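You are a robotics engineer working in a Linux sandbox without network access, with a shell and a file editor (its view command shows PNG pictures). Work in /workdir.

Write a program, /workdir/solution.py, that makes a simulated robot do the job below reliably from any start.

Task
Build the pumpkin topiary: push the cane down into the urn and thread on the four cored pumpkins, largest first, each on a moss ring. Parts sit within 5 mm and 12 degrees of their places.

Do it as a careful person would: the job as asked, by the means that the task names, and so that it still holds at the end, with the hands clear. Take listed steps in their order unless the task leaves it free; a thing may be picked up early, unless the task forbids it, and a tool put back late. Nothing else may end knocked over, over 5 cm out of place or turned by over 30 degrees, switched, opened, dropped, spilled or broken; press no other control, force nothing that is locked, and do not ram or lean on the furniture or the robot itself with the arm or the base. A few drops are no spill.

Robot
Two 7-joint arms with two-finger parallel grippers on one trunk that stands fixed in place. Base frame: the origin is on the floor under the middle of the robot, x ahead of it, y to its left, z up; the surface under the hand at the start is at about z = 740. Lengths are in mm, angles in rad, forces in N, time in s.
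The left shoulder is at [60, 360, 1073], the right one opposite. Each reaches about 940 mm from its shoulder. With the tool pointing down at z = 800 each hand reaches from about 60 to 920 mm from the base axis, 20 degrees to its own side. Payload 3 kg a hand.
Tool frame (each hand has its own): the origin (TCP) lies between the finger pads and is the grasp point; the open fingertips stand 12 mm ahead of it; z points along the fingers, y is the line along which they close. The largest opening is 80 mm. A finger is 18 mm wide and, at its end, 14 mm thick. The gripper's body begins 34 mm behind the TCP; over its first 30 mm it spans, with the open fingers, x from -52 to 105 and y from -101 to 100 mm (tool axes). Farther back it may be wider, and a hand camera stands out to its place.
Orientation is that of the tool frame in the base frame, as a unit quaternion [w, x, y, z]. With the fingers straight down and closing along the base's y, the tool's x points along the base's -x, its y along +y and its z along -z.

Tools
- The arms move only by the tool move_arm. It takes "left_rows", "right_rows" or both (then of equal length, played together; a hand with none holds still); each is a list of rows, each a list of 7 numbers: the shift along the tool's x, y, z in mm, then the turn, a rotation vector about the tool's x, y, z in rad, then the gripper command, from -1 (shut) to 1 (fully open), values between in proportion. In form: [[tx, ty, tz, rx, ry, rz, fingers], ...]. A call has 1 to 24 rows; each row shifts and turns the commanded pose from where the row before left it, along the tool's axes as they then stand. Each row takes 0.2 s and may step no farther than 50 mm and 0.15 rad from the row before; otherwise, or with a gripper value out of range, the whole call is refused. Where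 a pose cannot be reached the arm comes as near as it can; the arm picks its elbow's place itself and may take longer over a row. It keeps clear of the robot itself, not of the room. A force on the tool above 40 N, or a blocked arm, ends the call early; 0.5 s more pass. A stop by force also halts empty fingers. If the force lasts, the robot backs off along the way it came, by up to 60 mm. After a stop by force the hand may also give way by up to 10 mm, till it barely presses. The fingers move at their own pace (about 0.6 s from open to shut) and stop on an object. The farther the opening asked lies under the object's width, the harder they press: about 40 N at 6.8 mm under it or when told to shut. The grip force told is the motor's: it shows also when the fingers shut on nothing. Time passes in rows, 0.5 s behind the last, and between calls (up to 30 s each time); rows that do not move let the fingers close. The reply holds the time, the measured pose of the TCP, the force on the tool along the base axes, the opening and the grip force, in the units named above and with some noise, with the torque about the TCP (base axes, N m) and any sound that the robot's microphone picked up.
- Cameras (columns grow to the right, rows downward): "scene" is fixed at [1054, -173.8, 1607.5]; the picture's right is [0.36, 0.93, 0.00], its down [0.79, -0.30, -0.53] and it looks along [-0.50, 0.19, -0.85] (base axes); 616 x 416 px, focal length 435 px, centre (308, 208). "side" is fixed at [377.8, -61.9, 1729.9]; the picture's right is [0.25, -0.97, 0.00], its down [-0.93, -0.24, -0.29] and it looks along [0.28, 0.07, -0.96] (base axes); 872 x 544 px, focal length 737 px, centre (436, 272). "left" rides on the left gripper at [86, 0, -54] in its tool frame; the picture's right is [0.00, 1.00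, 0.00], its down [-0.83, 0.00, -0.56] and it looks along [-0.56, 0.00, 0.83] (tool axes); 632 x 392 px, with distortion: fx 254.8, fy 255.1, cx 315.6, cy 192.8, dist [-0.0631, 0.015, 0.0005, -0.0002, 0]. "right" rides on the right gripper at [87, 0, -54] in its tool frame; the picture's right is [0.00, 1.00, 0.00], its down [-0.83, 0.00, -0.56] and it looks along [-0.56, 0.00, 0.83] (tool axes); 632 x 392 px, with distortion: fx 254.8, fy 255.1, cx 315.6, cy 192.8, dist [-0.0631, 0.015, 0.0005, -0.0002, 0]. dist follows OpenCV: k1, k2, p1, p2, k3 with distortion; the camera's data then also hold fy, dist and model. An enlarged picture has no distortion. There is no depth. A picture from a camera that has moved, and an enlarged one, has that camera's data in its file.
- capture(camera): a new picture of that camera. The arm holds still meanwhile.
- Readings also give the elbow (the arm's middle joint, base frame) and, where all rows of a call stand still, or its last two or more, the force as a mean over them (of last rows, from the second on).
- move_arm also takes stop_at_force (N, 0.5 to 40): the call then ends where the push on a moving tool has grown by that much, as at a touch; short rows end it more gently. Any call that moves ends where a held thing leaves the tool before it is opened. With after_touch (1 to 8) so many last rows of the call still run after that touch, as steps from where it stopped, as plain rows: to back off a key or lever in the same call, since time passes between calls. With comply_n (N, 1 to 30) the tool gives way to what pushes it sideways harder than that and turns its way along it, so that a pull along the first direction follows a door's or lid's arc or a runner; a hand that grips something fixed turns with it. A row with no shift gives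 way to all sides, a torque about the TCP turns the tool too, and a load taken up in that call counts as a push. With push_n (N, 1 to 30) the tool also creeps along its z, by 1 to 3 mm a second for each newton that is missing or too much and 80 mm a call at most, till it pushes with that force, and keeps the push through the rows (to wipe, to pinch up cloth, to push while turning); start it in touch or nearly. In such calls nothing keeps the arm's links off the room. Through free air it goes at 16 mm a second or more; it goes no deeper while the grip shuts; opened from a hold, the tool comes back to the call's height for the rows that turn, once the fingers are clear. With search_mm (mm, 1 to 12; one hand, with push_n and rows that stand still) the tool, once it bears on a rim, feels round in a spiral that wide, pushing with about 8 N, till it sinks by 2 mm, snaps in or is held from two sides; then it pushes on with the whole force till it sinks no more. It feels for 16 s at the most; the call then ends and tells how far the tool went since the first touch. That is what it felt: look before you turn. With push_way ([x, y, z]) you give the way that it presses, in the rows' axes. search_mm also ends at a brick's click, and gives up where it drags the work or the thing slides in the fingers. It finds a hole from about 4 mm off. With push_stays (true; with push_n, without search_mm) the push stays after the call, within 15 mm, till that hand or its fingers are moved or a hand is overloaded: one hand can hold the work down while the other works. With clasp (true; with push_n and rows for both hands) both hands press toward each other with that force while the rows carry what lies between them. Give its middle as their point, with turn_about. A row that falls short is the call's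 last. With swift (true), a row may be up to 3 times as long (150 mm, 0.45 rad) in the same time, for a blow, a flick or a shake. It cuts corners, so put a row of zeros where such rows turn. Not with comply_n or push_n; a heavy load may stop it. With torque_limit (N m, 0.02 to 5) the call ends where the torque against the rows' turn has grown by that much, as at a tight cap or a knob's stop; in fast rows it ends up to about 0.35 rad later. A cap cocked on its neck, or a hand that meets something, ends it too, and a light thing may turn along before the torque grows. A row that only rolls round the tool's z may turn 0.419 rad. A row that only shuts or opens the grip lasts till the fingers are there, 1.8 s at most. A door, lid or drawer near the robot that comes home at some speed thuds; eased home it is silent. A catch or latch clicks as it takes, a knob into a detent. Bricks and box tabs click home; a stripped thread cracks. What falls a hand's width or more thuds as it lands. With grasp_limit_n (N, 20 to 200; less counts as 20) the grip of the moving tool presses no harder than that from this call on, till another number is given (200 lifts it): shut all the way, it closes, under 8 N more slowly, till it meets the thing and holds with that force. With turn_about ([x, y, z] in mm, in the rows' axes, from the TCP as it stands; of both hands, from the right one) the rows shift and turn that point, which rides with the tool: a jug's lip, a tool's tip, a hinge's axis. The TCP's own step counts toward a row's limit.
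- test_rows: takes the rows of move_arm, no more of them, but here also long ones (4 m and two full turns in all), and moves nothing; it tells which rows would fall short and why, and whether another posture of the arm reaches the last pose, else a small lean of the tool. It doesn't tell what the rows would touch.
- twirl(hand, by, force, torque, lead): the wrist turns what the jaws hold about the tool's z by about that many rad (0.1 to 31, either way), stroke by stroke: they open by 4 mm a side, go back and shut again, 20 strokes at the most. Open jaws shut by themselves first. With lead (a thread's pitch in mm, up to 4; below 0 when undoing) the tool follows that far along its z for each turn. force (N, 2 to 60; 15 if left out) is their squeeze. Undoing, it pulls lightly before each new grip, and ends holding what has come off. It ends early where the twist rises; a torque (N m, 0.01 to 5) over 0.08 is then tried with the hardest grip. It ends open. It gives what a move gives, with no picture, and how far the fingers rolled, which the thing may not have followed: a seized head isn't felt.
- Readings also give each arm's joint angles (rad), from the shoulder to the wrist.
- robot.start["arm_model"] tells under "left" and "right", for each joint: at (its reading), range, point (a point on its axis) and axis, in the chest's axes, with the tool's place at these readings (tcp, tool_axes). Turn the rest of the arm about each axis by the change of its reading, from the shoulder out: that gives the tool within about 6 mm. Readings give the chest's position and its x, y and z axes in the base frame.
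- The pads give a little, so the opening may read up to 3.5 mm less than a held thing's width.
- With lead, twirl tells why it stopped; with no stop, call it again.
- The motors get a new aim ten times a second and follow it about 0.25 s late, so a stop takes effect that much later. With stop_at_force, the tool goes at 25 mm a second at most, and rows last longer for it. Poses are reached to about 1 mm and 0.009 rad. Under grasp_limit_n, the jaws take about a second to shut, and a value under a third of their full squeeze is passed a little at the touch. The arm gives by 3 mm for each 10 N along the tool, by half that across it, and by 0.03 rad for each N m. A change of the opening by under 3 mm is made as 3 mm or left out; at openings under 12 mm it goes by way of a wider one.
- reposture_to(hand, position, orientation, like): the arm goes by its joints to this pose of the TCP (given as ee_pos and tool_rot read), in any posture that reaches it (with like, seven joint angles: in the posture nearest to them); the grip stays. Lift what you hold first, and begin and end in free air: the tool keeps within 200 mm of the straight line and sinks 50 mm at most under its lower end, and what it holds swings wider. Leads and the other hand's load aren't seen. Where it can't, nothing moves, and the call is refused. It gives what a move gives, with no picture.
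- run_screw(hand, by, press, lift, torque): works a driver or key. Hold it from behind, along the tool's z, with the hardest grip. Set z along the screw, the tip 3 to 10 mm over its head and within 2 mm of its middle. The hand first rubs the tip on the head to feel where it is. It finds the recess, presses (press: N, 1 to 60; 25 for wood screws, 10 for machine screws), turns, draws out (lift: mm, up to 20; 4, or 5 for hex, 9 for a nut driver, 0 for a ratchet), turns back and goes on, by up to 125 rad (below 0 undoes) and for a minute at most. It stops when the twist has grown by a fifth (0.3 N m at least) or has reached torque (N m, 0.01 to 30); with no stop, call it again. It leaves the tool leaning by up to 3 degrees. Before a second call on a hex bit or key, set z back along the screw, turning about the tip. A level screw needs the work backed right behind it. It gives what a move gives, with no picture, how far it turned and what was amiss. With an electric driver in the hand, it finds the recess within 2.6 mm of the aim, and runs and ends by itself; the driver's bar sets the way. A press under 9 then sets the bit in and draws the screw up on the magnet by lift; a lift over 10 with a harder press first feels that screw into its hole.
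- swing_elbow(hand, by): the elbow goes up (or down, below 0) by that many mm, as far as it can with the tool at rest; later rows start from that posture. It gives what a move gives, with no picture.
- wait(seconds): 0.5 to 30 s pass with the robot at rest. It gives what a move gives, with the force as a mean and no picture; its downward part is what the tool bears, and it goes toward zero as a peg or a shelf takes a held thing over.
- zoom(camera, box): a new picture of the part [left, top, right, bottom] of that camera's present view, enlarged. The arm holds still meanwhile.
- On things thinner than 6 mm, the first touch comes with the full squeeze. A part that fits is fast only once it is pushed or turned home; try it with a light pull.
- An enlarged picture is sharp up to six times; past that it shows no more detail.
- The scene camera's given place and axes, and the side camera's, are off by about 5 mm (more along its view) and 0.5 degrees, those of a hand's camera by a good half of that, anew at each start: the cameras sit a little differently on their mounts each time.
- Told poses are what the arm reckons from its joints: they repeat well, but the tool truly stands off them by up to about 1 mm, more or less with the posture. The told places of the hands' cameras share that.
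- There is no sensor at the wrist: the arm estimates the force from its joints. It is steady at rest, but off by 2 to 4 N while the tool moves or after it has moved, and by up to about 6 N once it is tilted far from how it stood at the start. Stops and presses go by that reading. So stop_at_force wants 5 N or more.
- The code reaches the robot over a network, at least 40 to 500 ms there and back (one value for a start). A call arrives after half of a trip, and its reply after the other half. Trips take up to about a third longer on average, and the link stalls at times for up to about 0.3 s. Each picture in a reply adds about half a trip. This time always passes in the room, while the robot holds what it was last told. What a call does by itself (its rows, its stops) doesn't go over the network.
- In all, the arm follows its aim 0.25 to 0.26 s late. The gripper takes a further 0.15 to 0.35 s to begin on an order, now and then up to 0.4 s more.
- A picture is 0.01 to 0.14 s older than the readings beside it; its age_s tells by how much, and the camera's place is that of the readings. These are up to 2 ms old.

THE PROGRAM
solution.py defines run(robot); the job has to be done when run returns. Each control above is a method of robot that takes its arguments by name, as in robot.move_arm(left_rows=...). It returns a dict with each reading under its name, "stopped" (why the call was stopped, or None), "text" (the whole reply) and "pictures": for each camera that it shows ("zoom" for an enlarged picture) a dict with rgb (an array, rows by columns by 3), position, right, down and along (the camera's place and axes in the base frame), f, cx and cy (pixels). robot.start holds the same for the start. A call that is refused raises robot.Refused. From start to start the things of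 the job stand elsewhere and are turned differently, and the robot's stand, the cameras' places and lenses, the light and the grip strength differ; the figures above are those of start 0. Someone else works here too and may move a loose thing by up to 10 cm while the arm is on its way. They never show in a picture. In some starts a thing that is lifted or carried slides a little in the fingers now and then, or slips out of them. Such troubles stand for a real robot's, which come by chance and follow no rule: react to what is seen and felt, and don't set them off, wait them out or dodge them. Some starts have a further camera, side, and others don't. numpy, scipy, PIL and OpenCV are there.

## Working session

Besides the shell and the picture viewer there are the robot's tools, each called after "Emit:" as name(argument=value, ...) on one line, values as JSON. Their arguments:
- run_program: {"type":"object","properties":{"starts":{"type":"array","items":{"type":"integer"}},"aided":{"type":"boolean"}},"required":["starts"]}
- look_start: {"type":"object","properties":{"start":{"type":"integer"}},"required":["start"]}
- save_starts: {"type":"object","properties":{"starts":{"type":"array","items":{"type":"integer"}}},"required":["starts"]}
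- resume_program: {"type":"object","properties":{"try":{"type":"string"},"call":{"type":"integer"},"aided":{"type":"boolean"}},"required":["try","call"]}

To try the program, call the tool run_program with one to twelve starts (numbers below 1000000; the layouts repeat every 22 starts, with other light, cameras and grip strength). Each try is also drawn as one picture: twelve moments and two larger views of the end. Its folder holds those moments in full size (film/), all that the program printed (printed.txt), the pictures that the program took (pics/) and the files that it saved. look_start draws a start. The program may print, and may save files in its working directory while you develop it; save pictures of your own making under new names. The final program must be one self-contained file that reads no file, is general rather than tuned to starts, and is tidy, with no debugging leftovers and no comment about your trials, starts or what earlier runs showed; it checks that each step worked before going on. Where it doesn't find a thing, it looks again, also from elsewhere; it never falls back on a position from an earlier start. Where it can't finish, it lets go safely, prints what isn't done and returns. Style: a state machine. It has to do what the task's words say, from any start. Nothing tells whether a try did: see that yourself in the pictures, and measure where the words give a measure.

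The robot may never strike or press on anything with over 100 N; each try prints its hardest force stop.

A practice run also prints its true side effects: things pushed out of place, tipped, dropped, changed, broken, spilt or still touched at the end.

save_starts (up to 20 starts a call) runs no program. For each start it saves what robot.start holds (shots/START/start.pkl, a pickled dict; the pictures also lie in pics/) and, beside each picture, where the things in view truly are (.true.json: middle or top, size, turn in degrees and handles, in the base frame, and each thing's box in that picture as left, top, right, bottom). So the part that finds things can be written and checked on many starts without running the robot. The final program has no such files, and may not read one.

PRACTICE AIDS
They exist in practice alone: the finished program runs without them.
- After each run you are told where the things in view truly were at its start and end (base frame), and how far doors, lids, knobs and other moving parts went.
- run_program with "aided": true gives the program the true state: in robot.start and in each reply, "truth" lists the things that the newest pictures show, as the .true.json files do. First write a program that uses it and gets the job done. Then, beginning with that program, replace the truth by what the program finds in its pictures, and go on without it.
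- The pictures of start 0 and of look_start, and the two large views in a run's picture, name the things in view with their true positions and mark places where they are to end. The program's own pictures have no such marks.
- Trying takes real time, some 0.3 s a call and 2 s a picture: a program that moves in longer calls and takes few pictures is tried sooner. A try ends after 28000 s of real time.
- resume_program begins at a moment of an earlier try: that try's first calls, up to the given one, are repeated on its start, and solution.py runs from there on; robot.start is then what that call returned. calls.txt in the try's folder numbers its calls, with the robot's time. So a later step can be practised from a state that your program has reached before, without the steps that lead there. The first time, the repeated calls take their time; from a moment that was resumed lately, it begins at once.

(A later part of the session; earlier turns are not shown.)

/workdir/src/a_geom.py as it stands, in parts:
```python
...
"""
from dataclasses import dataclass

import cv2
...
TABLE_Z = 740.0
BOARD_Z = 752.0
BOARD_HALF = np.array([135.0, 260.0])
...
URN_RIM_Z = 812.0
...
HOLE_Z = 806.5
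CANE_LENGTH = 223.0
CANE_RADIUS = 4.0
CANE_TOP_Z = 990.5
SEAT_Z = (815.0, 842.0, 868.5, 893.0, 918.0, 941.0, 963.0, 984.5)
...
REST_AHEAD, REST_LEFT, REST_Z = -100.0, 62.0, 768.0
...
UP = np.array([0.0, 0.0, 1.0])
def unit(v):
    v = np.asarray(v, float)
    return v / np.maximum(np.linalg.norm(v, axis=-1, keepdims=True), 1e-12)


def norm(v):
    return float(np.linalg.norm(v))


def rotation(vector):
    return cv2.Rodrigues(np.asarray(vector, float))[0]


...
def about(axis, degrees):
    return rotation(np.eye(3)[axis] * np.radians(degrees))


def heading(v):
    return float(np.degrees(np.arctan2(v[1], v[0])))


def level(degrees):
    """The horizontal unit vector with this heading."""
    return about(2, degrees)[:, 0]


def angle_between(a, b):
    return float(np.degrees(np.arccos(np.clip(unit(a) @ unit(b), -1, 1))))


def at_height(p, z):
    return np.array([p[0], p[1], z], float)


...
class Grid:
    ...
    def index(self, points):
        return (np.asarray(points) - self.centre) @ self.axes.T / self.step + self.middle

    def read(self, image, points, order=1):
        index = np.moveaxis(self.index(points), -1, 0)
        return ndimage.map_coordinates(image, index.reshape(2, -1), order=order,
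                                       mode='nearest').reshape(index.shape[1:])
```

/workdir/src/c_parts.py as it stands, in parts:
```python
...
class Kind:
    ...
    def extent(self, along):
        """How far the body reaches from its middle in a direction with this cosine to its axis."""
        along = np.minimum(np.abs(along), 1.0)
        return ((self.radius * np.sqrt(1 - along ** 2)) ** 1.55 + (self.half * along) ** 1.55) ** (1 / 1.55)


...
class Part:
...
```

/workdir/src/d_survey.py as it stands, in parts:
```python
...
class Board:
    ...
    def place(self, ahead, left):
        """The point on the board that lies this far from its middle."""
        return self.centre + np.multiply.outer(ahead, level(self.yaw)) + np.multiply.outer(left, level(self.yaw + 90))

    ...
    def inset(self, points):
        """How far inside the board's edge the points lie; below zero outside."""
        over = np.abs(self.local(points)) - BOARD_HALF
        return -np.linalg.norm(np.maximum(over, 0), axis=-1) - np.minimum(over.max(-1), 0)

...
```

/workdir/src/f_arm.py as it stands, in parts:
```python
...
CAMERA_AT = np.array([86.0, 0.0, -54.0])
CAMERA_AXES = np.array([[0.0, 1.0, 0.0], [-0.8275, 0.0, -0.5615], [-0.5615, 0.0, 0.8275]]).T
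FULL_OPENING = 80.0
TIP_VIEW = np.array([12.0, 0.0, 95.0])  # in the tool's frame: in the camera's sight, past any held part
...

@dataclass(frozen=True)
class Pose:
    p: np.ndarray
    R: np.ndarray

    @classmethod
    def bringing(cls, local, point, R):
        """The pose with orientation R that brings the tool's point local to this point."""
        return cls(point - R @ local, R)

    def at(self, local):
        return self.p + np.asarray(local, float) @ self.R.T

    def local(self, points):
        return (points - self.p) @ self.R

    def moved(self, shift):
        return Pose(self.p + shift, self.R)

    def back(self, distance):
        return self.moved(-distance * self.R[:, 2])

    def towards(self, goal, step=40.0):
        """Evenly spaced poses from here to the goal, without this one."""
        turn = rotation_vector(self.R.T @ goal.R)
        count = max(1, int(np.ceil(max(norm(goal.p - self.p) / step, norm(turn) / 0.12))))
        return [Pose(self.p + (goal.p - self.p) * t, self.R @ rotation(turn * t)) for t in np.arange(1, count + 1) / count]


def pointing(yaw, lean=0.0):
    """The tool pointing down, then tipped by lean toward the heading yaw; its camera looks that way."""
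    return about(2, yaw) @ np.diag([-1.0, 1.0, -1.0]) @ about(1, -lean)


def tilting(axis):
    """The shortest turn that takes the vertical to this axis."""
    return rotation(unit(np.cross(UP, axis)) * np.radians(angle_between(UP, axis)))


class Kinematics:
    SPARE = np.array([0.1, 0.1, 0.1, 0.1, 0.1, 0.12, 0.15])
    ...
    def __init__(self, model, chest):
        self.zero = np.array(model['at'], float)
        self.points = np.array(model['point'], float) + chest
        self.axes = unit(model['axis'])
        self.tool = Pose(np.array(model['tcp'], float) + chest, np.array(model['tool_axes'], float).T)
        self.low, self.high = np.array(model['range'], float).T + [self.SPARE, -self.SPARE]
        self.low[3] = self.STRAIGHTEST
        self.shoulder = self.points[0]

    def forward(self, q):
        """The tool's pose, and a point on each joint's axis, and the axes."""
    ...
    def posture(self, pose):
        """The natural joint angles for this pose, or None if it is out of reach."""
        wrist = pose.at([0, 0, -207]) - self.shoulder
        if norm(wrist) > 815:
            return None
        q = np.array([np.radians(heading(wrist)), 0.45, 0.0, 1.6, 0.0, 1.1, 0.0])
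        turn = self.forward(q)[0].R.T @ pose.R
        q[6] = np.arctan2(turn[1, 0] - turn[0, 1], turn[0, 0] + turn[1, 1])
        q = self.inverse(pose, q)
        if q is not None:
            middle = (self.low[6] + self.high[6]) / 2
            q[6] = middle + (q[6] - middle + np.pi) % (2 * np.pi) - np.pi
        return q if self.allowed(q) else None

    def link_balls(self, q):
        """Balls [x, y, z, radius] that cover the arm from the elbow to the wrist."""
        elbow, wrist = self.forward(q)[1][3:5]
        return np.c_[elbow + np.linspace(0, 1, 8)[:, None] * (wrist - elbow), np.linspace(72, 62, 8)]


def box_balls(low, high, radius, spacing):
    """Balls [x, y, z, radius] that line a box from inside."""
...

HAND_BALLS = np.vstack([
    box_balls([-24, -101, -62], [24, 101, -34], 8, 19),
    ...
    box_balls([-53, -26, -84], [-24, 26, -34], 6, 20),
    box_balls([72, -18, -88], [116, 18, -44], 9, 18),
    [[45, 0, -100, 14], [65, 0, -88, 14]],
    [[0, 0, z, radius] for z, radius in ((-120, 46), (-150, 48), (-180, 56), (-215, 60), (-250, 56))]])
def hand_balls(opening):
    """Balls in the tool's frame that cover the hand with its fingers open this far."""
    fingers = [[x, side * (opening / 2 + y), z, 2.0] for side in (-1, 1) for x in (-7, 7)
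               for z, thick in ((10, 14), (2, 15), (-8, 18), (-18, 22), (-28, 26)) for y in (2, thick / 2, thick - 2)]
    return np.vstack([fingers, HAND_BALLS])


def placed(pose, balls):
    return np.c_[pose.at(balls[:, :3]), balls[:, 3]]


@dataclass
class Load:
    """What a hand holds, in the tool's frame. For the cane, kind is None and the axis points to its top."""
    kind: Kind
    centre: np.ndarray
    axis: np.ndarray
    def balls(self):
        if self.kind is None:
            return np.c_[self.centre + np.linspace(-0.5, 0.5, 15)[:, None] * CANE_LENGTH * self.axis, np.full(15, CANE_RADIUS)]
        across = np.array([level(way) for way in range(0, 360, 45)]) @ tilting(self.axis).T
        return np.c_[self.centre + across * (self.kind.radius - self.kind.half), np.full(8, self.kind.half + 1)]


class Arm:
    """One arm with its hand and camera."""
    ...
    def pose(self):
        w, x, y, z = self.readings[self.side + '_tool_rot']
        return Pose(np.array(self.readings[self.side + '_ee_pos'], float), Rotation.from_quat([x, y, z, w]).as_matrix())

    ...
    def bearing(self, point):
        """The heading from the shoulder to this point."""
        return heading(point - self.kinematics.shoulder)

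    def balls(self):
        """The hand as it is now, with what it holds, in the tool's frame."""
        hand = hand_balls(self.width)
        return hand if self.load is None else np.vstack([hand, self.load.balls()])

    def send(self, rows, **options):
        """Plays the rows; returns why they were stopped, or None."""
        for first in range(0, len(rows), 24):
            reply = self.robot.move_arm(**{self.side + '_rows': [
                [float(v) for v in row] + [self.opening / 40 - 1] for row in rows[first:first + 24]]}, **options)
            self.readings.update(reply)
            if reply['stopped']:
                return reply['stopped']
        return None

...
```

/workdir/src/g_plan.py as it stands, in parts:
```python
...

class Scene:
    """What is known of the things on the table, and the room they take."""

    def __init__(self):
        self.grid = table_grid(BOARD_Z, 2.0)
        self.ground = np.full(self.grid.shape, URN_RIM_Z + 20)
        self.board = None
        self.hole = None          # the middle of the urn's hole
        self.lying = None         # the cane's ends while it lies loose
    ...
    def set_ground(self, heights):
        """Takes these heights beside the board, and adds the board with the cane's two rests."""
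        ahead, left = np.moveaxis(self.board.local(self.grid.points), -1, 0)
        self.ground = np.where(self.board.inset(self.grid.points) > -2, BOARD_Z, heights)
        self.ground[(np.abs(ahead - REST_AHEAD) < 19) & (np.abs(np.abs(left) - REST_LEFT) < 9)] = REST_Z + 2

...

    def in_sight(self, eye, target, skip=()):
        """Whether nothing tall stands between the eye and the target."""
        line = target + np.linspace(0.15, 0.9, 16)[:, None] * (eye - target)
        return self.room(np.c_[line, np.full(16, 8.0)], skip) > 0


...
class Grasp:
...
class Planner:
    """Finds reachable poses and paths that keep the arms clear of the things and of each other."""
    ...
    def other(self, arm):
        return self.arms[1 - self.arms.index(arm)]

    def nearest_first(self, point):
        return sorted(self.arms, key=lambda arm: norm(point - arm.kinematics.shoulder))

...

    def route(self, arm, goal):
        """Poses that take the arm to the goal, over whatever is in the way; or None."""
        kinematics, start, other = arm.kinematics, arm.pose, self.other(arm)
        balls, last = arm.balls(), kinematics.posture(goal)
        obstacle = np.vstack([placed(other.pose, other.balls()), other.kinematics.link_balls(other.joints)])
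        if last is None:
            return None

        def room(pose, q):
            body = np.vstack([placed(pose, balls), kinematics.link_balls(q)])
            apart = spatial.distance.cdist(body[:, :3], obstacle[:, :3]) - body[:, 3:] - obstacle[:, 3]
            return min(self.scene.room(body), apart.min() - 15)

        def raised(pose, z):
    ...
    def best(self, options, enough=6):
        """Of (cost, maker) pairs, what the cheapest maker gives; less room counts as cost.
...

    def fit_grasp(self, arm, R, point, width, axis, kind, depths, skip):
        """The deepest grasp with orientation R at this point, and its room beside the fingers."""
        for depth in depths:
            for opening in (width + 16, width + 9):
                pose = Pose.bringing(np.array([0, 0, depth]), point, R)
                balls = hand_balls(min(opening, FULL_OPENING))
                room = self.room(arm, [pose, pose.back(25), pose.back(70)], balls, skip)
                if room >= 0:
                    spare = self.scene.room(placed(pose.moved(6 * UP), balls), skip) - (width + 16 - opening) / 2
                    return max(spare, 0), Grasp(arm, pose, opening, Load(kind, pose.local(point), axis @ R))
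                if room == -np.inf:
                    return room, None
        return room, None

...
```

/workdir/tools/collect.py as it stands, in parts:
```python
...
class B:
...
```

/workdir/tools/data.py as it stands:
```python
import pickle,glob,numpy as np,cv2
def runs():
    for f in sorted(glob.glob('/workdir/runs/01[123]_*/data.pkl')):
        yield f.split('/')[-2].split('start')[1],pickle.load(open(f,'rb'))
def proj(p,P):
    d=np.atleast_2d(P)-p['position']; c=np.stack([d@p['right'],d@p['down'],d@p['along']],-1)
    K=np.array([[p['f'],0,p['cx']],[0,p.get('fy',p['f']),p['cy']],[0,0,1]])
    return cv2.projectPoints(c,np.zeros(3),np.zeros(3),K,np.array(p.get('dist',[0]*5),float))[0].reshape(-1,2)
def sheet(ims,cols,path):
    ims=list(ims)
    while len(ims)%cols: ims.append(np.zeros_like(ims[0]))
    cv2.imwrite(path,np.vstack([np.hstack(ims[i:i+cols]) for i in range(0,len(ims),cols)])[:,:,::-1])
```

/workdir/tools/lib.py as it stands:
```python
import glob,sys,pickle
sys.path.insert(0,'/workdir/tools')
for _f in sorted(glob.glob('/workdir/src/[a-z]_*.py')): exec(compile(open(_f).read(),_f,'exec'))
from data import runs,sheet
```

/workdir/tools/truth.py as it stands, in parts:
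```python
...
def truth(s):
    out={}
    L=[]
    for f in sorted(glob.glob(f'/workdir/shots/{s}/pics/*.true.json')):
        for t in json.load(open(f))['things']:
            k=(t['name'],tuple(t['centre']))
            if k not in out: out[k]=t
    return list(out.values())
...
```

```bash
cd /workdir; cat tools/collect.py; cat tools/truth.py; python3 -c "
import pickle
s=pickle.load(open('shots/0/start.pkl','rb'))
for h in ('left','right'):
    print(h); 
    for k,v in s['arm_model'][h].items(): print(' ',k,v)
"
```

```text
import numpy as np, pickle, time
from scipy.spatial.transform import Rotation as Rot
def qR(q): return Rot.from_quat([q[1],q[2],q[3],q[0]]).as_matrix()
def Rq(R):
    q=Rot.from_matrix(R).as_quat(); return [float(q[3]),float(q[0]),float(q[1]),float(q[2])]
DOWN=np.diag([-1.,1,-1])
def Rz(a): return Rot.from_rotvec([0,0,np.radians(a)]).as_matrix()
def Ry(a): return Rot.from_rotvec([0,np.radians(a),0]).as_matrix()
def Rx(a): return Rot.from_rotvec([np.radians(a),0,0]).as_matrix()
class B:
    def __init__(s,robot):
        s.r=robot; s.last=robot.start; s.g={h:(1. if s.last[h+'_finger_force']<5 and s.last[h+'_grip_width']>70 else -1.) for h in('left','right')}
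        s.cmd={h:s.pose(h) for h in s.g}
    def pose(s,h): return np.array(s.last[h+'_ee_pos']),qR(s.last[h+'_tool_rot'])
    def rows(s,h,p,R,step=45,astep=.14):
        p0,R0=s.cmd[h]; rv=Rot.from_matrix(R0.T@R).as_rotvec()
        n=int(max(1,np.ceil(np.linalg.norm(p-p0)/step),np.ceil(np.linalg.norm(rv)/astep)))
        out=[];Rc=R0
        for i in range(n):
            out.append([float(v) for v in (*(Rc.T@(p-p0)/n),*(rv/n),s.g[h])]); Rc=Rc@Rot.from_rotvec(rv/n).as_matrix()
        return out
    def go(s,h,p,R,step=45,astep=.14,**kw):
        p=np.array(p,float); rows=s.rows(h,p,R,step,astep); s.cmd[h]=(p,R)
        for i in range(0,len(rows),24):
            s.last=s.r.move_arm(**{h+'_rows':rows[i:i+24]},**kw)
            if s.last['stopped']: s.cmd[h]=s.pose(h); break
        pp,RR=s.pose(h)
        print(h,'go',np.round(p,1),'err',np.round(pp-p,1),'ang',round(Rot.from_matrix(RR.T@R).magnitude(),4),'F',s.last[h+'_contact_force'],'w',s.last[h+'_grip_width'],'t',s.last['time_s'],s.extra())
    def extra(s): return [l for l in s.last['text'].split('\n') if not l.startswith(('left','right','chest','time','stops so'))] or ''
    def grip(s,h,g,**kw):
        s.g[h]=g; s.last=s.r.move_arm(**{h+'_rows':[[0,0,0,0,0,0,g]]},**kw); s.say(h,'grip')
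    def zoom(s,cam,P,half,pic=None):
        if cam in s.g:
            p,R=s.pose(cam); pic=dict(position=p+R@[86,0,-54],right=R@[0,1,0],down=R@[-.83,0,-.56],along=R@[-.56,0,.83],**{k:s.r.start['pictures'][cam][k] for k in('f','cx','cy')}) if 'pictures' in s.r.start and cam in s.r.start['pictures'] else dict(position=p+R@[86,0,-54],right=R@[0,1,0],down=R@[-.83,0,-.56],along=R@[-.56,0,.83],f=255,cx=316,cy=196)
        else: pic=pic or s.r.capture(camera=cam)['pictures'][cam]
        d=np.array(P)-pic['position']; z=d@pic['along']
        u=pic['cx']+pic['f']*(d@pic['right'])/z; v=pic['cy']+pic['f']*(d@pic['down'])/z; w=pic['f']*half/z
        return s.r.zoom(camera=cam,box=[max(0,int(u-w)),max(0,int(v-w)),int(u+w),min(391,int(v+w))])
    def exact(s,h,p,R,**kw):
        p=np.array(p,float); s.go(h,p,R,**kw)
        for _ in range(2):
            pp,RR=s.pose(h)
            if np.linalg.norm(pp-p)<.3 and Rot.from_matrix(RR.T@R).magnitude()<.003: break
            c,C=s.cmd[h]; s.go(h,c+p-pp,R@RR.T@C)
    def camto(s,h,P,d,R):
        along=R@np.array([-.56,0,.83]); s.go(h,np.array(P)-along*d-R@np.array([86,0,-54]),R)
    def say(s,h,tag=''):
        L=s.last; print(tag,L[h+'_ee_pos'],'F',L[h+'_contact_force'],'T',L[h+'_ft_torque'],'w',L[h+'_grip_width'],L[h+'_finger_force'],s.extra())
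    def things(s,r,only=''):
        return [(t['name'][:9],t['centre'],t.get('tilt')) for t in r.get('truth',[]) if t['name'].startswith(('iron','garden','moss','large','medium','small','stemmed')) and t['name'].startswith(only)]
import numpy as np
from scipy.spatial.transform import Rotation as Rot
def rotm(ax,a):
    x,y,z=ax; K=np.array([[0,-z,y],[z,0,-x],[-y,x,0]]); return np.eye(3)+np.sin(a)*K+(1-np.cos(a))*K@K
class Arm:
    def __init__(s,start,h):
        m=start['arm_model'][h]; c=np.array(start['chest position'])
        s.at=np.array(m['at']); s.rng=np.array(m['range']); s.pt=np.array(m['point'])+c
        s.ax=np.array(m['axis']); s.ax/=np.linalg.norm(s.ax,axis=1)[:,None]; s.tcp=np.array(m['tcp'])+c; s.R=np.array(m['tool_axes']).T
    def fk(s,q):
        R=np.eye(3); t=np.zeros(3); P=[];A=[]
        for i in range(7):
            P.append(R@s.pt[i]+t); A.append(R@s.ax[i])
            Ri=rotm(s.ax[i],q[i]-s.at[i]); t=t+R@(s.pt[i]-Ri@s.pt[i]); R=R@Ri
        return R@s.tcp+t,R@s.R,np.array(P),np.array(A)
    def ik(s,p,R,q,it=60):
        q=np.array(q,float)
        for _ in range(it):
            pp,RR,P,A=s.fk(q)
            e=np.r_[(p-pp)/300,Rot.from_matrix(R@RR.T).as_rotvec()]
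            if np.linalg.norm(e)<1e-3: return q,True
            J=np.vstack([np.cross(A,pp-P).T/300,A.T])
            dq=J.T@np.linalg.solve(J@J.T+2e-3*np.eye(6),e)
            q=np.clip(q+dq*min(1,.4/np.abs(dq).max()),s.rng[:,0]+.03,s.rng[:,1]-.03)
        return q,False
def ori(yaw,pitch=0): return Rz(yaw)@DOWN@Ry(pitch)
def run(robot):
    import sys; sys.stdout=open('log.txt','w')
    b=B(robot); T=robot.start['truth']; data=dict(truth=T,start=robot.start,shots=[])
    parts=[t for t in T if t['name'].startswith(('moss','large','medium','small','stemmed'))]
    u=np.array([t for t in T if t['name']=='iron urn'][0]['centre']); H=np.array([u[0],u[1],808.])
    cane=np.array([t for t in T if t['name']=='garden cane'][0]['centre'])
    arms={h:Arm(robot.start,h) for h in b.g}; sg=dict(left=1,right=-1)
    def keep(tag,h,r,**kw):
        p=r['pictures'].get('zoom') or r['pictures'][h]
        data['shots'].append(dict(tag=tag,hand=h,pic=p,pose=b.pose(h),q=b.last[h+'_joint angles'],truth=r.get('truth'),**kw))
    def ok(h,p,R): return arms[h].ik(np.array(p,float),R,arms[h].at)[1]
    def zoom(h,P,half):
        p,R=b.pose(h); c=robot.start['pictures'][h]
        d=R.T@(np.array(P)-p)-[86,0,-54]; x,y,z=d[1],d@[-.83,0,-.56],d@[-.56,0,.83]
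        uv=cv2.projectPoints(np.array([[x,y,z]]),np.zeros(3),np.zeros(3),np.array([[c['f'],0,c['cx']],[0,c['fy'],c['cy']],[0,0,1]]),np.array(c['dist'],float))[0].ravel()
        w=max(33,c['f']*half/z); Hh,W=c['rgb'].shape[:2]
        if not(15<uv[0]<W-15 and 15<uv[1]<Hh-15): return None
        box=[int(max(0,uv[0]-w)),int(max(0,uv[1]-w)),int(min(W,uv[0]+w)),int(min(Hh,uv[1]+w))]
        r=robot.zoom(camera=h,box=box); r['pictures']['zoom']['box']=box
        return r
    import cv2
    def park(h): b.go(h,[330,360*sg[h],1130],DOWN)
    park('left'); park('right')
    print(robot.test_rows(left_rows=[[-300,0,0,0,0,0,1],[-500,0,0,0,0,0,1]]))
    for h in('left','right'):
        sh=np.array([60,360*sg[h]]); rad=np.degrees(np.arctan2(*(H[:2]-sh)[::-1]))
        b.go(h,[590,cane[1]+140*sg[h],1080],DOWN)
        keep('survey',h,robot.capture(camera=h))
        Hh,W=robot.start['pictures'][h]['rgb'].shape[:2]
        for x0 in(.05,.45):
            for y0 in(0,.3):
                keep('surveyzoom',h,robot.zoom(camera=h,box=[int(W*x0),int(Hh*y0),int(W*(x0+.5)),int(Hh*(y0+.5))]))
        for k,(al,el,d,be,th) in enumerate([(0,52,330,0,0),(0,52,330,40,0),(0,52,330,-40,0),(0,35,300,0,20),(50,56,190,0,0),(-50,56,190,0,0),(0,65,190,0,-20),(0,42,200,0,15),(-35,50,300,-25,0),(35,50,300,25,0)]):
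            a=rad+al; cam=H+d*(Rz(a)@[-np.cos(np.radians(el)),0,np.sin(np.radians(el))]); R=ori(a+be,th); p=cam-R@[86,0,-54]
            if not ok(h,p,R) or p[2]<870: continue
            b.go(h,p,R); r=zoom(h,H,55)
            if r: keep('calib',h,r,k=k,P=H)
        p,R=b.pose(h); b.go(h,[p[0],p[1],1030],DOWN)
        for t in parts:
            P=np.array(t['centre'])
            if (P[1]-cane[1])*sg[h]<0 or (P[1]==cane[1] and h=='left'): continue
            a=np.degrees(np.arctan2(*(P[:2]-sh)[::-1])); R=ori(a)
            for s in(-1,1):
                p=np.array([P[0],P[1],1020])+Rz(a)@[-50,100*s,0]
                while not ok(h,p,R): p-=Rz(a)@[15,0,0]
                b.go(h,p,R); r=zoom(h,P,50)
                if r: keep('part',h,r,thing=t)
        if h=='right':
            for s in(-1,1):
                b.go(h,[cane[0]-30,cane[1]+50*s,1020],DOWN); keep('cane',h,zoom(h,cane,90))
        print('joints',b.last[h+'_joint angles'])
        park(h)
    pickle.dump(data,open('data.pkl','wb'))
import json,glob,pickle,sys
def truth(s):
    out={}
    L=[]
    for f in sorted(glob.glob(f'/workdir/shots/{s}/pics/*.true.json')):
        for t in json.load(open(f))['things']:
            k=(t['name'],tuple(t['centre']))
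            if k not in out: out[k]=t
    return list(out.values())
if __name__=='__main__':
  for s in range(int(sys.argv[1]),int(sys.argv[2])):
    st=pickle.load(open(f'/workdir/shots/{s}/start.pkl','rb'))
    print('==',s,list(st['pictures']),st['left_ee_pos'],st['right_ee_pos'],st['chest position'])
    for t in sorted(truth(s),key=lambda t:t['name']):
        print('   ',t['name'],t['centre'],t['size'],t['yaw'],t['tilt'],t['foot_top_z'])
left
  at [0.18239, 0.19234, 0.08238, 1.9148, -0.01745, 1.03428, 0.27088]
  range [[-2.86234, 2.86234], [-1.72788, 1.72788], [-2.86234, 2.86234], [0.10472, 3.03687], [-2.86234, 2.86234], [-0.57596, 3.12414], [-3.64774, 2.07694]]
  point [[60.0, 360.0, 0.0], [60.0, 360.0, 0.0], [119.4, 349.0, 310.2], [197.5, 327.7, 294.5], [556.5, 228.9, 169.4], [556.5, 228.9, 169.4], [641.3, 205.2, 62.5]]
  axis [[0.0, 0.0, -1.0], [0.1814, 0.9834, 0.0], [-0.188, 0.0347, -0.9816], [0.2602, 0.9654, -0.0157], [-0.8282, 0.2316, 0.5104], [0.2689, 0.9632, -0.0007], [-0.0006, 0.0009, 1.0]]
  slides [False, False, False, False, False, False, False]
  tcp [641.4, 205.1, -37.5]
  tool_axes [[-1.0, 0.0013, -0.0006], [0.0013, 1.0, -0.0009], [0.0006, -0.0009, -1.0]]
right
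  at [0.08604, -0.01152, 0.0185, 2.22198, -0.00035, 0.93201, 0.10489]
  range [[-2.86234, 2.86234], [-1.72788, 1.72788], [-2.86234, 2.86234], [0.10472, 3.03687], [-2.86234, 2.86234], [-0.57596, 3.12414], [-3.64774, 2.07694]]
  point [[60.0, -360.0, 0.0], [60.0, -360.0, 0.0], [56.4, -360.3, 316.0], [138.4, -351.7, 316.9], [493.8, -314.5, 153.9], [493.8, -314.5, 153.9], [581.2, -305.3, 46.8]]
  axis [[0.0, 0.0, 1.0], [-0.0859, 0.9963, 0.0], [-0.0114, -0.001, 0.9999], [-0.1044, 0.9945, -0.0002], [0.7979, 0.0836, -0.597], [-0.1046, 0.9945, -0.0005], [-0.0009, -0.0006, -1.0]]
  slides [False, False, False, False, False, False, False]
  tcp [581.1, -305.4, -53.2]
  tool_axes [[-1.0, 0.0002, 0.0009], [0.0002, 1.0, -0.0006], [-0.0009, -0.0006, -1.0]]
```

View /workdir/start0/pics/000_scene.png

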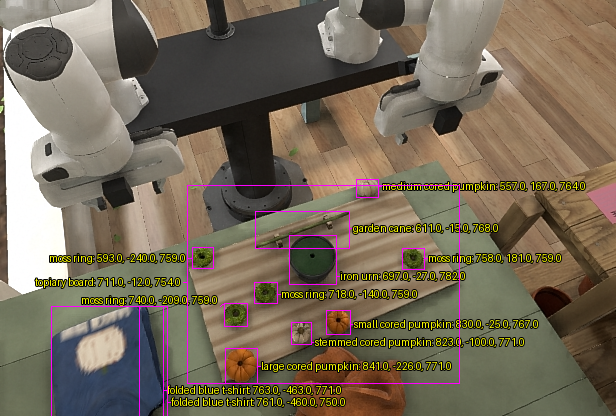

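View /workdir/start0/pics/000_side.png

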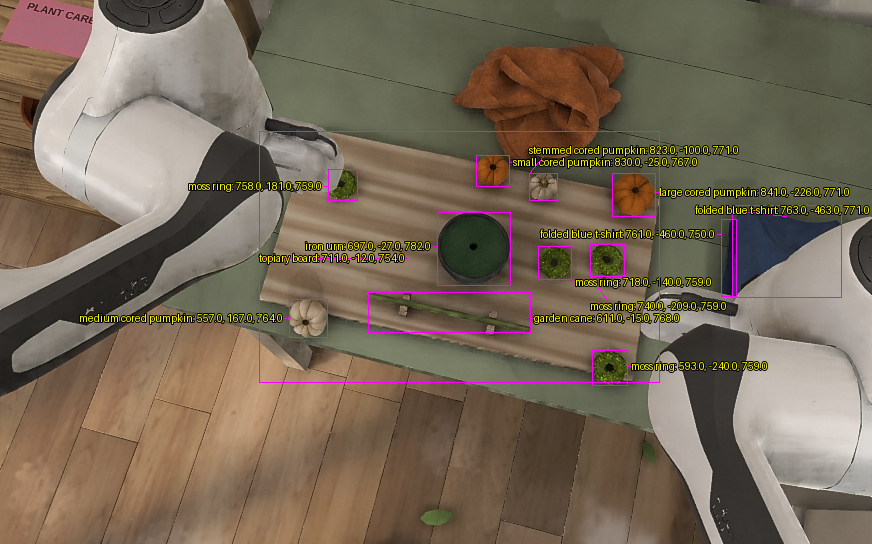

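```bash
cd /workdir
python3 - <<'E'
import re
p='src/f_arm.py'; s=open(p).read()
s=s.replace("""        q = np.array([np.radians(heading(wrist)), 0.45, 0.0, 1.6, 0.0, 1.1, 0.0])
        turn = self.forward(q)[0].R.T @ pose.R
        q[6] = np.arctan2(turn[1, 0] - turn[0, 1], turn[0, 0] + turn[1, 1])
""","""        q = np.array([self.sense * np.radians(heading(wrist)), 0.45, 0.0, 1.6, 0.0, 1.1, 0.0])
        turn = self.forward(q)[0].R.T @ pose.R
        q[6] = self.sense * np.arctan2(turn[1, 0] - turn[0, 1], turn[0, 0] + turn[1, 1])
""")
s=s.replace("""        self.shoulder = self.points[0]
""","""        self.shoulder = self.points[0]
        self.sense = self.axes[0, 2]  # the arms are mirror images
""")
s=s.replace("""HAND_BALLS = np.vstack([""","""def placed(pose, balls):
    return np.c_[pose.at(balls[:, :3]), balls[:, 3]]


def gap(balls, others):
    return (spatial.distance.cdist(balls[:, :3], others[:, :3]) - balls[:, 3:] - others[:, 3]).min()


HAND_BALLS = np.vstack([""")
s=s.replace("""    box_balls([72, -18, -88], [116, 18, -44], 9, 18),
""","""    placed(Pose(CAMERA_AT, CAMERA_AXES), box_balls([-17, -15, -30], [17, 15, 0], 5, 12)),
""")
s=s.replace("""    return np.vstack([fingers, HAND_BALLS])


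def placed(pose, balls):
    return np.c_[pose.at(balls[:, :3]), balls[:, 3]]
""","""    return np.vstack([fingers, HAND_BALLS])
""")
open(p,'w').write(s)
E
ls runs; ls runs/008_start12/pics | head -50
```

```text
002_start1
004_start18
005_start18
006_start12
007_start12
008_start12
009_start12
010_start12
011_start18
011_start2
012_start100
012_start109
012_start11
012_start14
012_start25
012_start3
012_start42
012_start48
012_start50
012_start59
012_start8
012_start80
050_zoom.json
050_zoom.png
053_zoom.json
053_zoom.png
062_zoom.json
062_zoom.png
070_zoom.json
070_zoom.png
071_zoom.json
071_zoom.png
073_zoom.json
073_zoom.png
078_zoom.json
078_zoom.png
087_zoom.json
087_zoom.png
094_zoom.json
094_zoom.png
095_zoom.json
095_zoom.png
098_zoom.json
098_zoom.png
102_zoom.json
102_zoom.png
```

```bash
cd /workdir; python3 - <<'E'
p='src/f_arm.py'; s=open(p).read()
a=s.index("@dataclass\nclass Load:"); b=s.index("class Arm:")
s=s[:a]+'''@dataclass
class Load:
    """What a hand holds, in the tool's frame. For the cane, kind is None. The axis points to its top."""
    kind: Kind
    centre: np.ndarray
    axis: np.ndarray

    @property
    def inverted(self):
        return self.kind is not None and self.axis[2] > 0

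    @property
    def lean(self):
        """How the hand leans when the load is upright."""
        return float(np.degrees(np.arctan2(-self.axis[0], -self.axis[2])))

    @property
    def foot(self):
        return self.centre - self.axis * (CANE_LENGTH / 2 if self.kind is None else self.kind.half)

    def turned_over(self):
        return Load(self.kind, self.centre, -self.axis)

    def upright(self, yaw):
        """The tool's orientation with this heading in which the load stands upright."""
        R = pointing(yaw, self.lean)
        return tilting(R @ self.axis).T @ R

    def headroom(self):
        """How far the cane may stand out above the part's middle before it nears the hand."""
        return next((length for length in range(0, 180, 2)
                     if gap(np.r_[self.centre + length * self.axis, CANE_RADIUS][None], HAND_BALLS) < 1), 180) - 5

    def balls(self):
        if self.kind is None:
            return np.c_[self.foot + np.linspace(0, CANE_LENGTH, 15)[:, None] * self.axis, np.full(15, CANE_RADIUS)]
        across = np.array([level(way) for way in range(0, 360, 45)]) @ tilting(self.axis).T
        return np.c_[self.centre + across * (self.kind.radius - self.kind.half), np.full(8, self.kind.half + 1)]


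'''+s[b:]
s=s.replace('''    def send(self, rows''','''    def body(self):
        """The hand and the forearm as they are now, in the base frame."""
        return np.vstack([placed(self.pose, self.balls()), self.kinematics.link_balls(self.joints)])

    def send(self, rows''')
open(p,'w').write(s)

p='src/g_plan.py'; s=open(p).read()
a=s.index("    def in_sight("); b=s.index("@dataclass\nclass Grasp")
s=s[:a].rstrip()+"\n\n\n"+s[b:]
s=s.replace('''        kinematics, start, other = arm.kinematics, arm.pose, self.other(arm)
        balls, last = arm.balls(), kinematics.posture(goal)
        obstacle = np.vstack([placed(other.pose, other.balls()), other.kinematics.link_balls(other.joints)])
''','''        kinematics, start, obstacle = arm.kinematics, arm.pose, self.other(arm).body()
        balls, last = arm.balls(), kinematics.posture(goal)
''')
s=s.replace('''            apart = spatial.distance.cdist(body[:, :3], obstacle[:, :3]) - body[:, 3:] - obstacle[:, 3]
            return min(self.scene.room(body), apart.min() - 15)
''','''            return min(self.scene.room(body), gap(body, obstacle) - 15)
''')
s=s.replace('''    def route(self, arm, goal):''','''    def in_sight(self, arm, eye, target, skip=()):
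        """Whether neither a thing nor the other arm stands between this arm's camera and the target."""
        line = np.c_[target + np.linspace(0.15, 0.9, 16)[:, None] * (eye - target), np.full(16, 8.0)]
        return self.scene.room(line, skip) > 0 and gap(line, self.other(arm).body()) > 0

    def route(self, arm, goal):''')
a=s.index("    def fit_grasp(")
s=s[:a]+'''    def fit_grasp(self, arm, R, point, width, axis, kind, skip):
        """The room beside the fingers in the deepest grasp with orientation R at this point, and that grasp."""
        low_edge = np.clip(-2 * R[2, 0], -1, 1)
        for margin in (10.0, 7.0, 5.0, 4.0, 2.4):
            held = np.array([low_edge * max(0.0, 9 - margin), 0.0, 12 - margin])
            pose = Pose.bringing(held, point, R)
            for spread in (16, 9):
                balls = hand_balls(min(width + spread, FULL_OPENING))
                room = self.room(arm, [pose, pose.back(25), pose.back(70)], balls, skip)
                if room >= 0:
                    spare = min(self.scene.room(placed(pose.moved(6 * UP), balls), skip), spread / 2, 1.5 * margin)
                    return max(spare, 0), Grasp(arm, pose, width + spread, Load(kind, held, axis @ R))
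                if room == -np.inf:
                    return room, None
        return room, None

    def part_grasp(self, part, holds, skip=()):
        """The best grasp of a ring or pumpkin in one of these ways of holding it: (arm, lean, cost)."""
        top = part.axis if part.axis[2] >= 0 else -part.axis
        options = []
        for arm, lean, cost in holds:
            for turn in range(-180, 180, 15):
                R = tilting(top) @ pointing(arm.bearing(part.centre) + turn, lean)
                slant = angle_between(R[:, 2], -UP)
                stretch = norm(part.centre - 207 * R[:, 2] - arm.kinematics.shoulder)
                if slant < 52:
                    options.append((cost + abs(turn) / 150 + slant / 40 + max(stretch, 600) / 200, functools.partial(
                        self.fit_grasp, arm, R, part.centre, 2 * part.kind.radius, part.axis, part.kind, [part, *skip])))
        return self.best(options)

    def moving_grasp(self, part, skip=()):
        """A grasp for carrying the part to another place."""
        leans = (0, 12, -15, 24, -30, 33, -45, 48, 54, -57)
        return self.part_grasp(part, [(arm, lean, abs(lean) / 30) for arm in self.arms for lean in leans], skip)

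    def threading_grasp(self, part, leans=(THREADING_LEAN,)):
        """A grasp from which the part can be threaded."""
        holds = [(arm, lean, abs(lean - THREADING_LEAN) / 10) for arm in self.arms for lean in leans
                 if self.threading(arm, Load(part.kind, np.zeros(3), pointing(0, lean)[2])) is not None]
        return self.part_grasp(part, holds)

    def threading(self, arm, load):
        """The heading with which this arm can thread the load, or None."""
        top = at_height(self.scene.hole, CANE_TOP_Z)
        lowest = max(SEAT_Z[self.scene.stacked], CANE_TOP_Z - load.headroom())
        for turn in (100, 130, 70, 160, 40, 0, -40) if load.lean < -20 else (0, 20, -20, 45, -45, 90):
            yaw = arm.bearing(top) + arm.outward * turn
            R = load.upright(yaw)
            poses = [Pose.bringing(load.centre, at_height(top, z), R) for z in (lowest, CANE_TOP_Z + 60)]
            if self.room(arm, poses + [Pose.bringing(TIP_VIEW, top, R)], hand_balls(FULL_OPENING), ['stack']) > 0:
                return yaw
        return None

    def free_spots(self, kind, near):
        """Spots on the board for a part's middle, those that are free, near and easy to reach first."""
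        scene, posts = self.scene, self.scene.posts()
        shoulder = self.nearest_first(scene.hole)[0].kinematics.shoulder
        spots = []
        for ahead in range(-95, 96, 19):
            for left in range(-210, 211, 21):
                spot = scene.board.place(ahead, left) + kind.half * UP
                free = min((np.linalg.norm(posts[:, :2] - spot[:2], axis=1) - posts[:, 2]).min(),
                           np.hypot(ahead - REST_AHEAD, abs(left) - REST_LEFT) - 20) - kind.radius
                cost = (norm(spot - near) / 300 + max(0, 35 - free) / 12 + max(0, norm((spot - shoulder)[:2]) - 720) / 25
                        + max(0, 135 - norm((spot - scene.hole)[:2])) / 20 + max(0, 60 - scene.board.inset(spot)) / 30)
                if free > 10:
                    spots.append((cost, spot))
        return [spot for _, spot in sorted(spots, key=lambda pair: pair[0])]

    def setting_down(self, arm, load, near):
        """The pose that sets the load down at a free spot, if possible one from which it can be threaded."""
        load = load.turned_over() if load.inverted else load
        balls, found = hand_balls(2 * load.kind.radius + 14), []
        for tilt in (0, 12, 24):
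            lean = load.lean - np.sign(load.lean) * tilt
            lift = load.kind.extent(np.cos(np.radians(tilt))) - load.kind.half
            for spot in self.free_spots(load.kind, near)[:60]:
                poses = (Pose.bringing(load.centre, spot + lift * UP, pointing(arm.bearing(spot) + turn, lean))
                         for turn in (0, 45, -45, 90, -90, 135, -135, 180))
                pose = next((p for p in poses if self.room(arm, [p.moved(2 * UP), p.moved(60 * UP)], balls) >= 0), None)
                if pose is not None:
                    found.append(pose)
                    if self.threading_grasp(Part(load.kind, spot, UP, True)):
                        return pose
                    if len(found) == 12:
                        return found[0]
        return found[0] if found else None

    def handing_over(self, giver):
        """A pose in which the giver offers its upside-down load, and the other hand's grasp of it."""
        taker, load = self.other(giver), giver.load
        opening, held = min(2 * load.kind.radius + 24, FULL_OPENING), np.array([0.0, 0.0, 2.0])
        for z, back, roll, cross in itertools.product((910, 960, 1010, 1080), (80, 130), (45, -45, 0, 90, -90), (90, -90)):
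            point = np.array([self.scene.board.centre[0] - back, 0.0, z])
            facing = pointing(90 * giver.outward, -90) @ about(2, roll)
            offer = Pose.bringing(load.centre, point, facing @ about(1, -load.turned_over().lean))
            take = Pose.bringing(held, point, facing @ about(0, 180) @ about(2, cross))
            giving, taking = hand_balls(opening), hand_balls(opening)
            if (self.room(giver, [offer, offer.back(70)], giving) > 10 and self.room(taker, [take, take.back(70)], taking) > 10
                    and gap(placed(offer, hand_balls(giver.width)), placed(take, taking)) > 3):
                return offer, Grasp(taker, take, opening, Load(load.kind, held, -UP))
        return None

    def cane_grasp(self, ends):
        """The best grasp of the lying cane, a little above its middle, by an arm that can insert it."""
        options = []
        for rank, arm in enumerate(self.nearest_first(self.scene.hole)):
            for top in (unit(ends[1] - ends[0]), unit(ends[0] - ends[1])):
                for roll, shift in itertools.product((0, 12, -12, 22, -22, 32, -32), (18, 0, 36)):
                    down = rotation(top * np.radians(roll)) @ unit(top[2] * top - UP)

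                    def make(arm=arm, top=top, shift=shift, R=np.c_[top, np.cross(down, top), down]):
                        room, grasp = self.fit_grasp(arm, R, ends.mean(0) + shift * top, 2 * CANE_RADIUS, top, None, ['cane'])
                        if grasp is None:
                            return room, None
                        grasp.load.centre[0] -= shift
                        return room if self.inserting(arm, grasp.load) is not None else -np.inf, grasp
                    options.append((2 * rank + abs(roll) / 25 + abs(shift - 18) / 30, make))
        return self.best(options)

    def inserting(self, arm, load):
        """The heading with which this arm can hold the cane upright over the urn and in it, or None."""
        for inward in (70, 55, 85, 40, 100):
            yaw = 180 - arm.outward * inward
            poses = [Pose.bringing(load.foot, at_height(self.scene.hole, z), load.upright(yaw))
                     for z in (CANE_TOP_Z - CANE_LENGTH, URN_RIM_Z + 30)]
            if self.room(arm, poses + [poses[0].back(60)], hand_balls(40), ['cane']) > 0:
                return yaw
        return None

    def in_the_way(self):
        """A part that must be laid right, or moved away from the urn, before the cane stands; or None."""
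        scene = self.scene
        for part in scene.parts:
            if not part.ready and self.moving_grasp(part):
                return part
        later = copy.copy(scene)
        later.lying, later.standing = None, True
        for part in scene.parts:
            later.stacked = max(i for i, kind in enumerate(STACK) if kind is part.kind)
            if not Planner(later, self.arms).moving_grasp(part) and self.moving_grasp(part):
                return part
        return None


'''
s=s.replace("class Scene:",'''THREADING_LEAN = -45  # the camera then looks down the bore, and the cane passes the hand's body


class Scene:''')
open(p,'w').write(s)
p='src/a_geom.py'; s=open(p).read()
s=s.replace("from dataclasses import dataclass\n","import copy\nimport functools\nimport itertools\nfrom dataclasses import dataclass\n")
open(p,'w').write(s)
E
cat > tools/plantest.py <<'E'
exec(open('/workdir/tools/lib.py').read())
from truth import truth
import time,types
np.set_printoptions(precision=0,suppress=True,linewidth=200)
K=dict(mo=RING,la=LARGE,sm=SMALL,me=MEDIUM,st=STEMMED)
def setup(s):
    T=truth(s if s!=16 else 38); st=pickle.load(open(f'/workdir/shots/{s}/start.pkl','rb')); robot=types.SimpleNamespace(start=st)
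    arms=[Arm(robot,h,dict(st)) for h in('left','right')]; S=Scene(); P=Planner(S,arms)
    b=[t for t in T if 'board' in t['name']][0]; S.board=B=Board(at_height(b['centre'],BOARD_Z),b['yaw']+90)
    L=B.local(S.grid.points); dd=100-np.hypot(L[...,0]-255,L[...,1]*.9)
    S.set_ground(np.where(dd>0,TABLE_Z+np.minimum(28+.7*dd,85),np.where((abs(L[...,0]-50)<115)&(abs(L[...,1]+405)<95),782,TABLE_Z)))
    S.hole=at_height([t for t in T if 'urn' in t['name']][0]['centre'],HOLE_Z)
    c=np.array([t for t in T if 'cane' in t['name']][0]['centre']); S.lying=np.array([c-level(B.yaw+90)*111.5,c+level(B.yaw+90)*111.5])
    for t in T:
        if t['name'][:2] in K:
            c=np.array(t['centre'],float); l=B.local(c); o=np.abs(l)-BOARD_HALF; i=o.argmax(); d=np.zeros(3); d[i]=np.sign(l[i]); d=about(2,B.yaw)@d
            a=np.radians(t['tilt']); k=K[t['name'][:2]]; ax=UP*np.cos(a)+d*np.sin(a); c=c-(5*ax if k is STEMMED else 0)
            if t['tilt'] in(0,180): c[2]=(BOARD_Z if c[2]-k.half>746 else TABLE_Z)+k.half
            S.parts.append(Part(k,c,ax,t['tilt'] in(0,180)))
    return S,P,arms
def relay(S,P,p):
    g=P.moving_grasp(p)
    if g is None: print('NOGRASP',p.kind.name[:2],p.centre,end=' '); return None
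    S.parts.remove(p); arm,load=g.arm,g.load
    print(f'[{p.kind.name[:2]}{arm.side[0]}{load.lean:.0f}/{load.centre[2]:.0f}',end='')
    if load.inverted:
        arm.load=load; arm.readings[arm.side+'_grip_width']=2*p.kind.radius; h=P.handing_over(arm); arm.load=None
        if h is None: print('NOHANDOVER'); return None
        print(' flip',h[0].p,end=''); arm,load=h[1].arm,h[1].load
    sd=P.setting_down(arm,load,p.centre)
    if sd is None: print(' NOSPOT]',end=' '); return None
    t=angle_between(sd.R@load.axis,UP); print(f' t{t:.0f}]' if t>1 else ']',end=' ')
    p=Part(p.kind,at_height(sd.at(load.centre),BOARD_Z+p.kind.half),UP,True); S.parts.append(p); return p
if __name__=='__main__':
  for s in map(int,sys.argv[1:]):
    S,P,arms=setup(s); t0=time.time(); print(s,end=' ')
    for _ in range(8):
        p=P.in_the_way()
        if p is None: break
        relay(S,P,p)
    g=P.cane_grasp(S.lying)
    if g is None: print('NO CANE',end=' ')
    else: print('cane',g.arm.side[0],round(angle_between(g.pose.R[:,2],-UP)),P.inserting(g.arm,g.load),end=' | ')
    S.lying=None; S.standing=True
    for i,k in enumerate(STACK):
        S.stacked=i; c=[p for p in S.parts if p.kind is k]
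        if not c: continue
        gs=[(p,P.threading_grasp(p)) for p in c if p.ready]; gs=[x for x in gs if x[1]]
        if not gs:
            p=relay(S,P,c[0]); gs=[(p,P.threading_grasp(p))] if p else []
        if not gs or gs[0][1] is None: print(k.name[:2],'NONE',end=' '); continue
        p,g=gs[0]; S.parts.remove(p)
        print(f'{k.name[:2]}{g.arm.side[0]}{g.load.centre[2]:.0f}/{P.threading(g.arm,g.load)-g.arm.bearing(S.hole):.0f}',end=' ')
    print(round(time.time()-t0,1),g.load.headroom(),flush=True)
E
(python3 tools/plantest.py $(seq 0 10) > /tmp/a.txt 2>&1 & python3 tools/plantest.py $(seq 11 21) > /tmp/b.txt 2>&1; wait); cat /tmp/a.txt /tmp/b.txt
```

```text
0 [mel-15/5] [smr24/5] cane r 22 250 | mol8/100 lar5/-100 mor8/-100 mer2/-100 mor8/-100 sml2/100 mor8/-100 str5/-100 8.5 105
1 [mel-0/7] cane r 12 250 | mor8/-100 lar5/-100 mor8/-100 mer2/-100 mor8/-100 smr2/-100 [mor54/8 t24] mor8/-100 str5/-100 9.5 105
2 [mel0/5] [sml-15/5] cane r 12 250 | mol8/130 [lar-0/2] lar7/-100 mol8/130 mel5/130 mor8/-100 smr2/-100 mol8/130 stl5/130 7.9 105
3 [mel-15/2] [mor48/5 t12] cane l 0 110 | mol10/100 lal2/100 mol8/100 mel2/100 mol8/100 sml2/100 mol8/100 stl7/100 7.0 107
4 [mor-15/7] cane r 12 250 | mol8/130 lar2/-100 mol8/130 mel2/130 mor8/-100 sml2/130 mor8/-100 str5/-100 4.1 105
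5 [mol-0/7] cane l 12 110 | mol8/100 lar5/-100 mor8/-100 mel2/100 mor8/-100 sml2/100 mol8/100 stl5/100 3.7 105
6 [mor48/8 t12] [str-15/5] cane l 12 110 | mol8/100 lar2/-130 mol8/100 mel7/100 mor8/-130 sml2/100 mol8/100 str5/-130 7.6 105
7 [mol-0/7] [mel-15/2] cane r 12 250 | mor8/-100 lar2/-100 mol8/100 mer2/-100 mor8/-100 sml2/100 [mol33/8] mor8/-100 stl5/100 9.3 105
8 [mel-15/2] [mor0/10] [mol0/2 t24] cane l 0 110 | mol10/100 lar2/-130 mor8/-130 mel2/100 mor8/-130 sml2/100 mol8/100 stl5/100 6.1 105
9 [mel-15/2] [sml12/10] cane l 12 110 | mol8/100 lar2/-100 mol8/100 mel2/100 mor8/-100 sml2/100 mol8/100 str5/-100 11.9 105
10 [mel48/2 t12] cane l 12 110 | mol8/100 lar2/-130 mor8/-130 mel7/100 mol8/100 sml2/100 mor8/-130 str5/-130 6.5 105
11 [mol0/7] [mor48/8 t12] cane l 12 110 | mol8/100 lar7/-130 mol8/100 mel2/100 mor8/-130 sml2/100 mor8/-130 str5/-130 5.6 105
12 cane r 12 250 | mol8/100 lar2/-100 mol8/100 mel2/100 mor8/-100 sml2/100 mol8/100 str5/-100 3.5 105
13 [mol-0/5] cane r 0 250 | mor8/-100 lar5/-100 mor8/-100 [mel12/2] mer2/-100 mor8/-100 smr7/-100 mor8/-100 str5/-100 3.8 105
14 [lar54/2 t12] cane l 12 110 | mol8/100 lar2/-130 mol8/100 mel2/100 mol8/100 sml2/100 mor8/-130 str5/-130 6.3 105
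15 [lar54/5 t12] cane l 12 110 | mol8/100 lar5/-130 mol8/100 mer2/-130 mol8/100 sml2/100 mor8/-130 str5/-130 6.9 105
16 cane r 0 250 | mol8/100 lar5/-100 mol8/100 mel2/100 NOGRASP mo [820.   8. 760.] mo NONE sml2/100 NOGRASP mo [820.   8. 760.] mo NONE str5/-100 9.9 105
17 cane l 12 110 | mol8/100 lar5/-130 mor8/-130 mel2/100 mol8/100 sml2/100 mol8/100 str5/-130 4.4 105
18 [mol0/7] [mor33/7] [sml-180/2 flip [635.   2. 910.]] [mor-15/5 t12] cane r 0 250 | mol8/130 lar10/-100 mol8/130 mel2/130 mor8/-100 smr2/-100 [mol12/8] mor8/-100 stl5/130 11.4 105
19 cane r 12 250 | mol8/100 lar2/-100 mor8/-100 mer2/-100 mor8/-100 sml2/100 mol8/100 str5/-100 3.9 105
20 [mol-0/7] [sml-0/7] cane r 22 250 | mol8/100 lar5/-100 mor8/-100 [mer-0/2] mer2/-100 mol8/100 sml2/100 NOGRASP mo [793. -56. 760.] mo NONE stl5/100 10.4 105
21 cane r 0 250 | mol8/130 lar2/-100 mol5/130 mel2/130 mol8/130 sml2/130 mor8/-100 str5/-100 2.9 105
```

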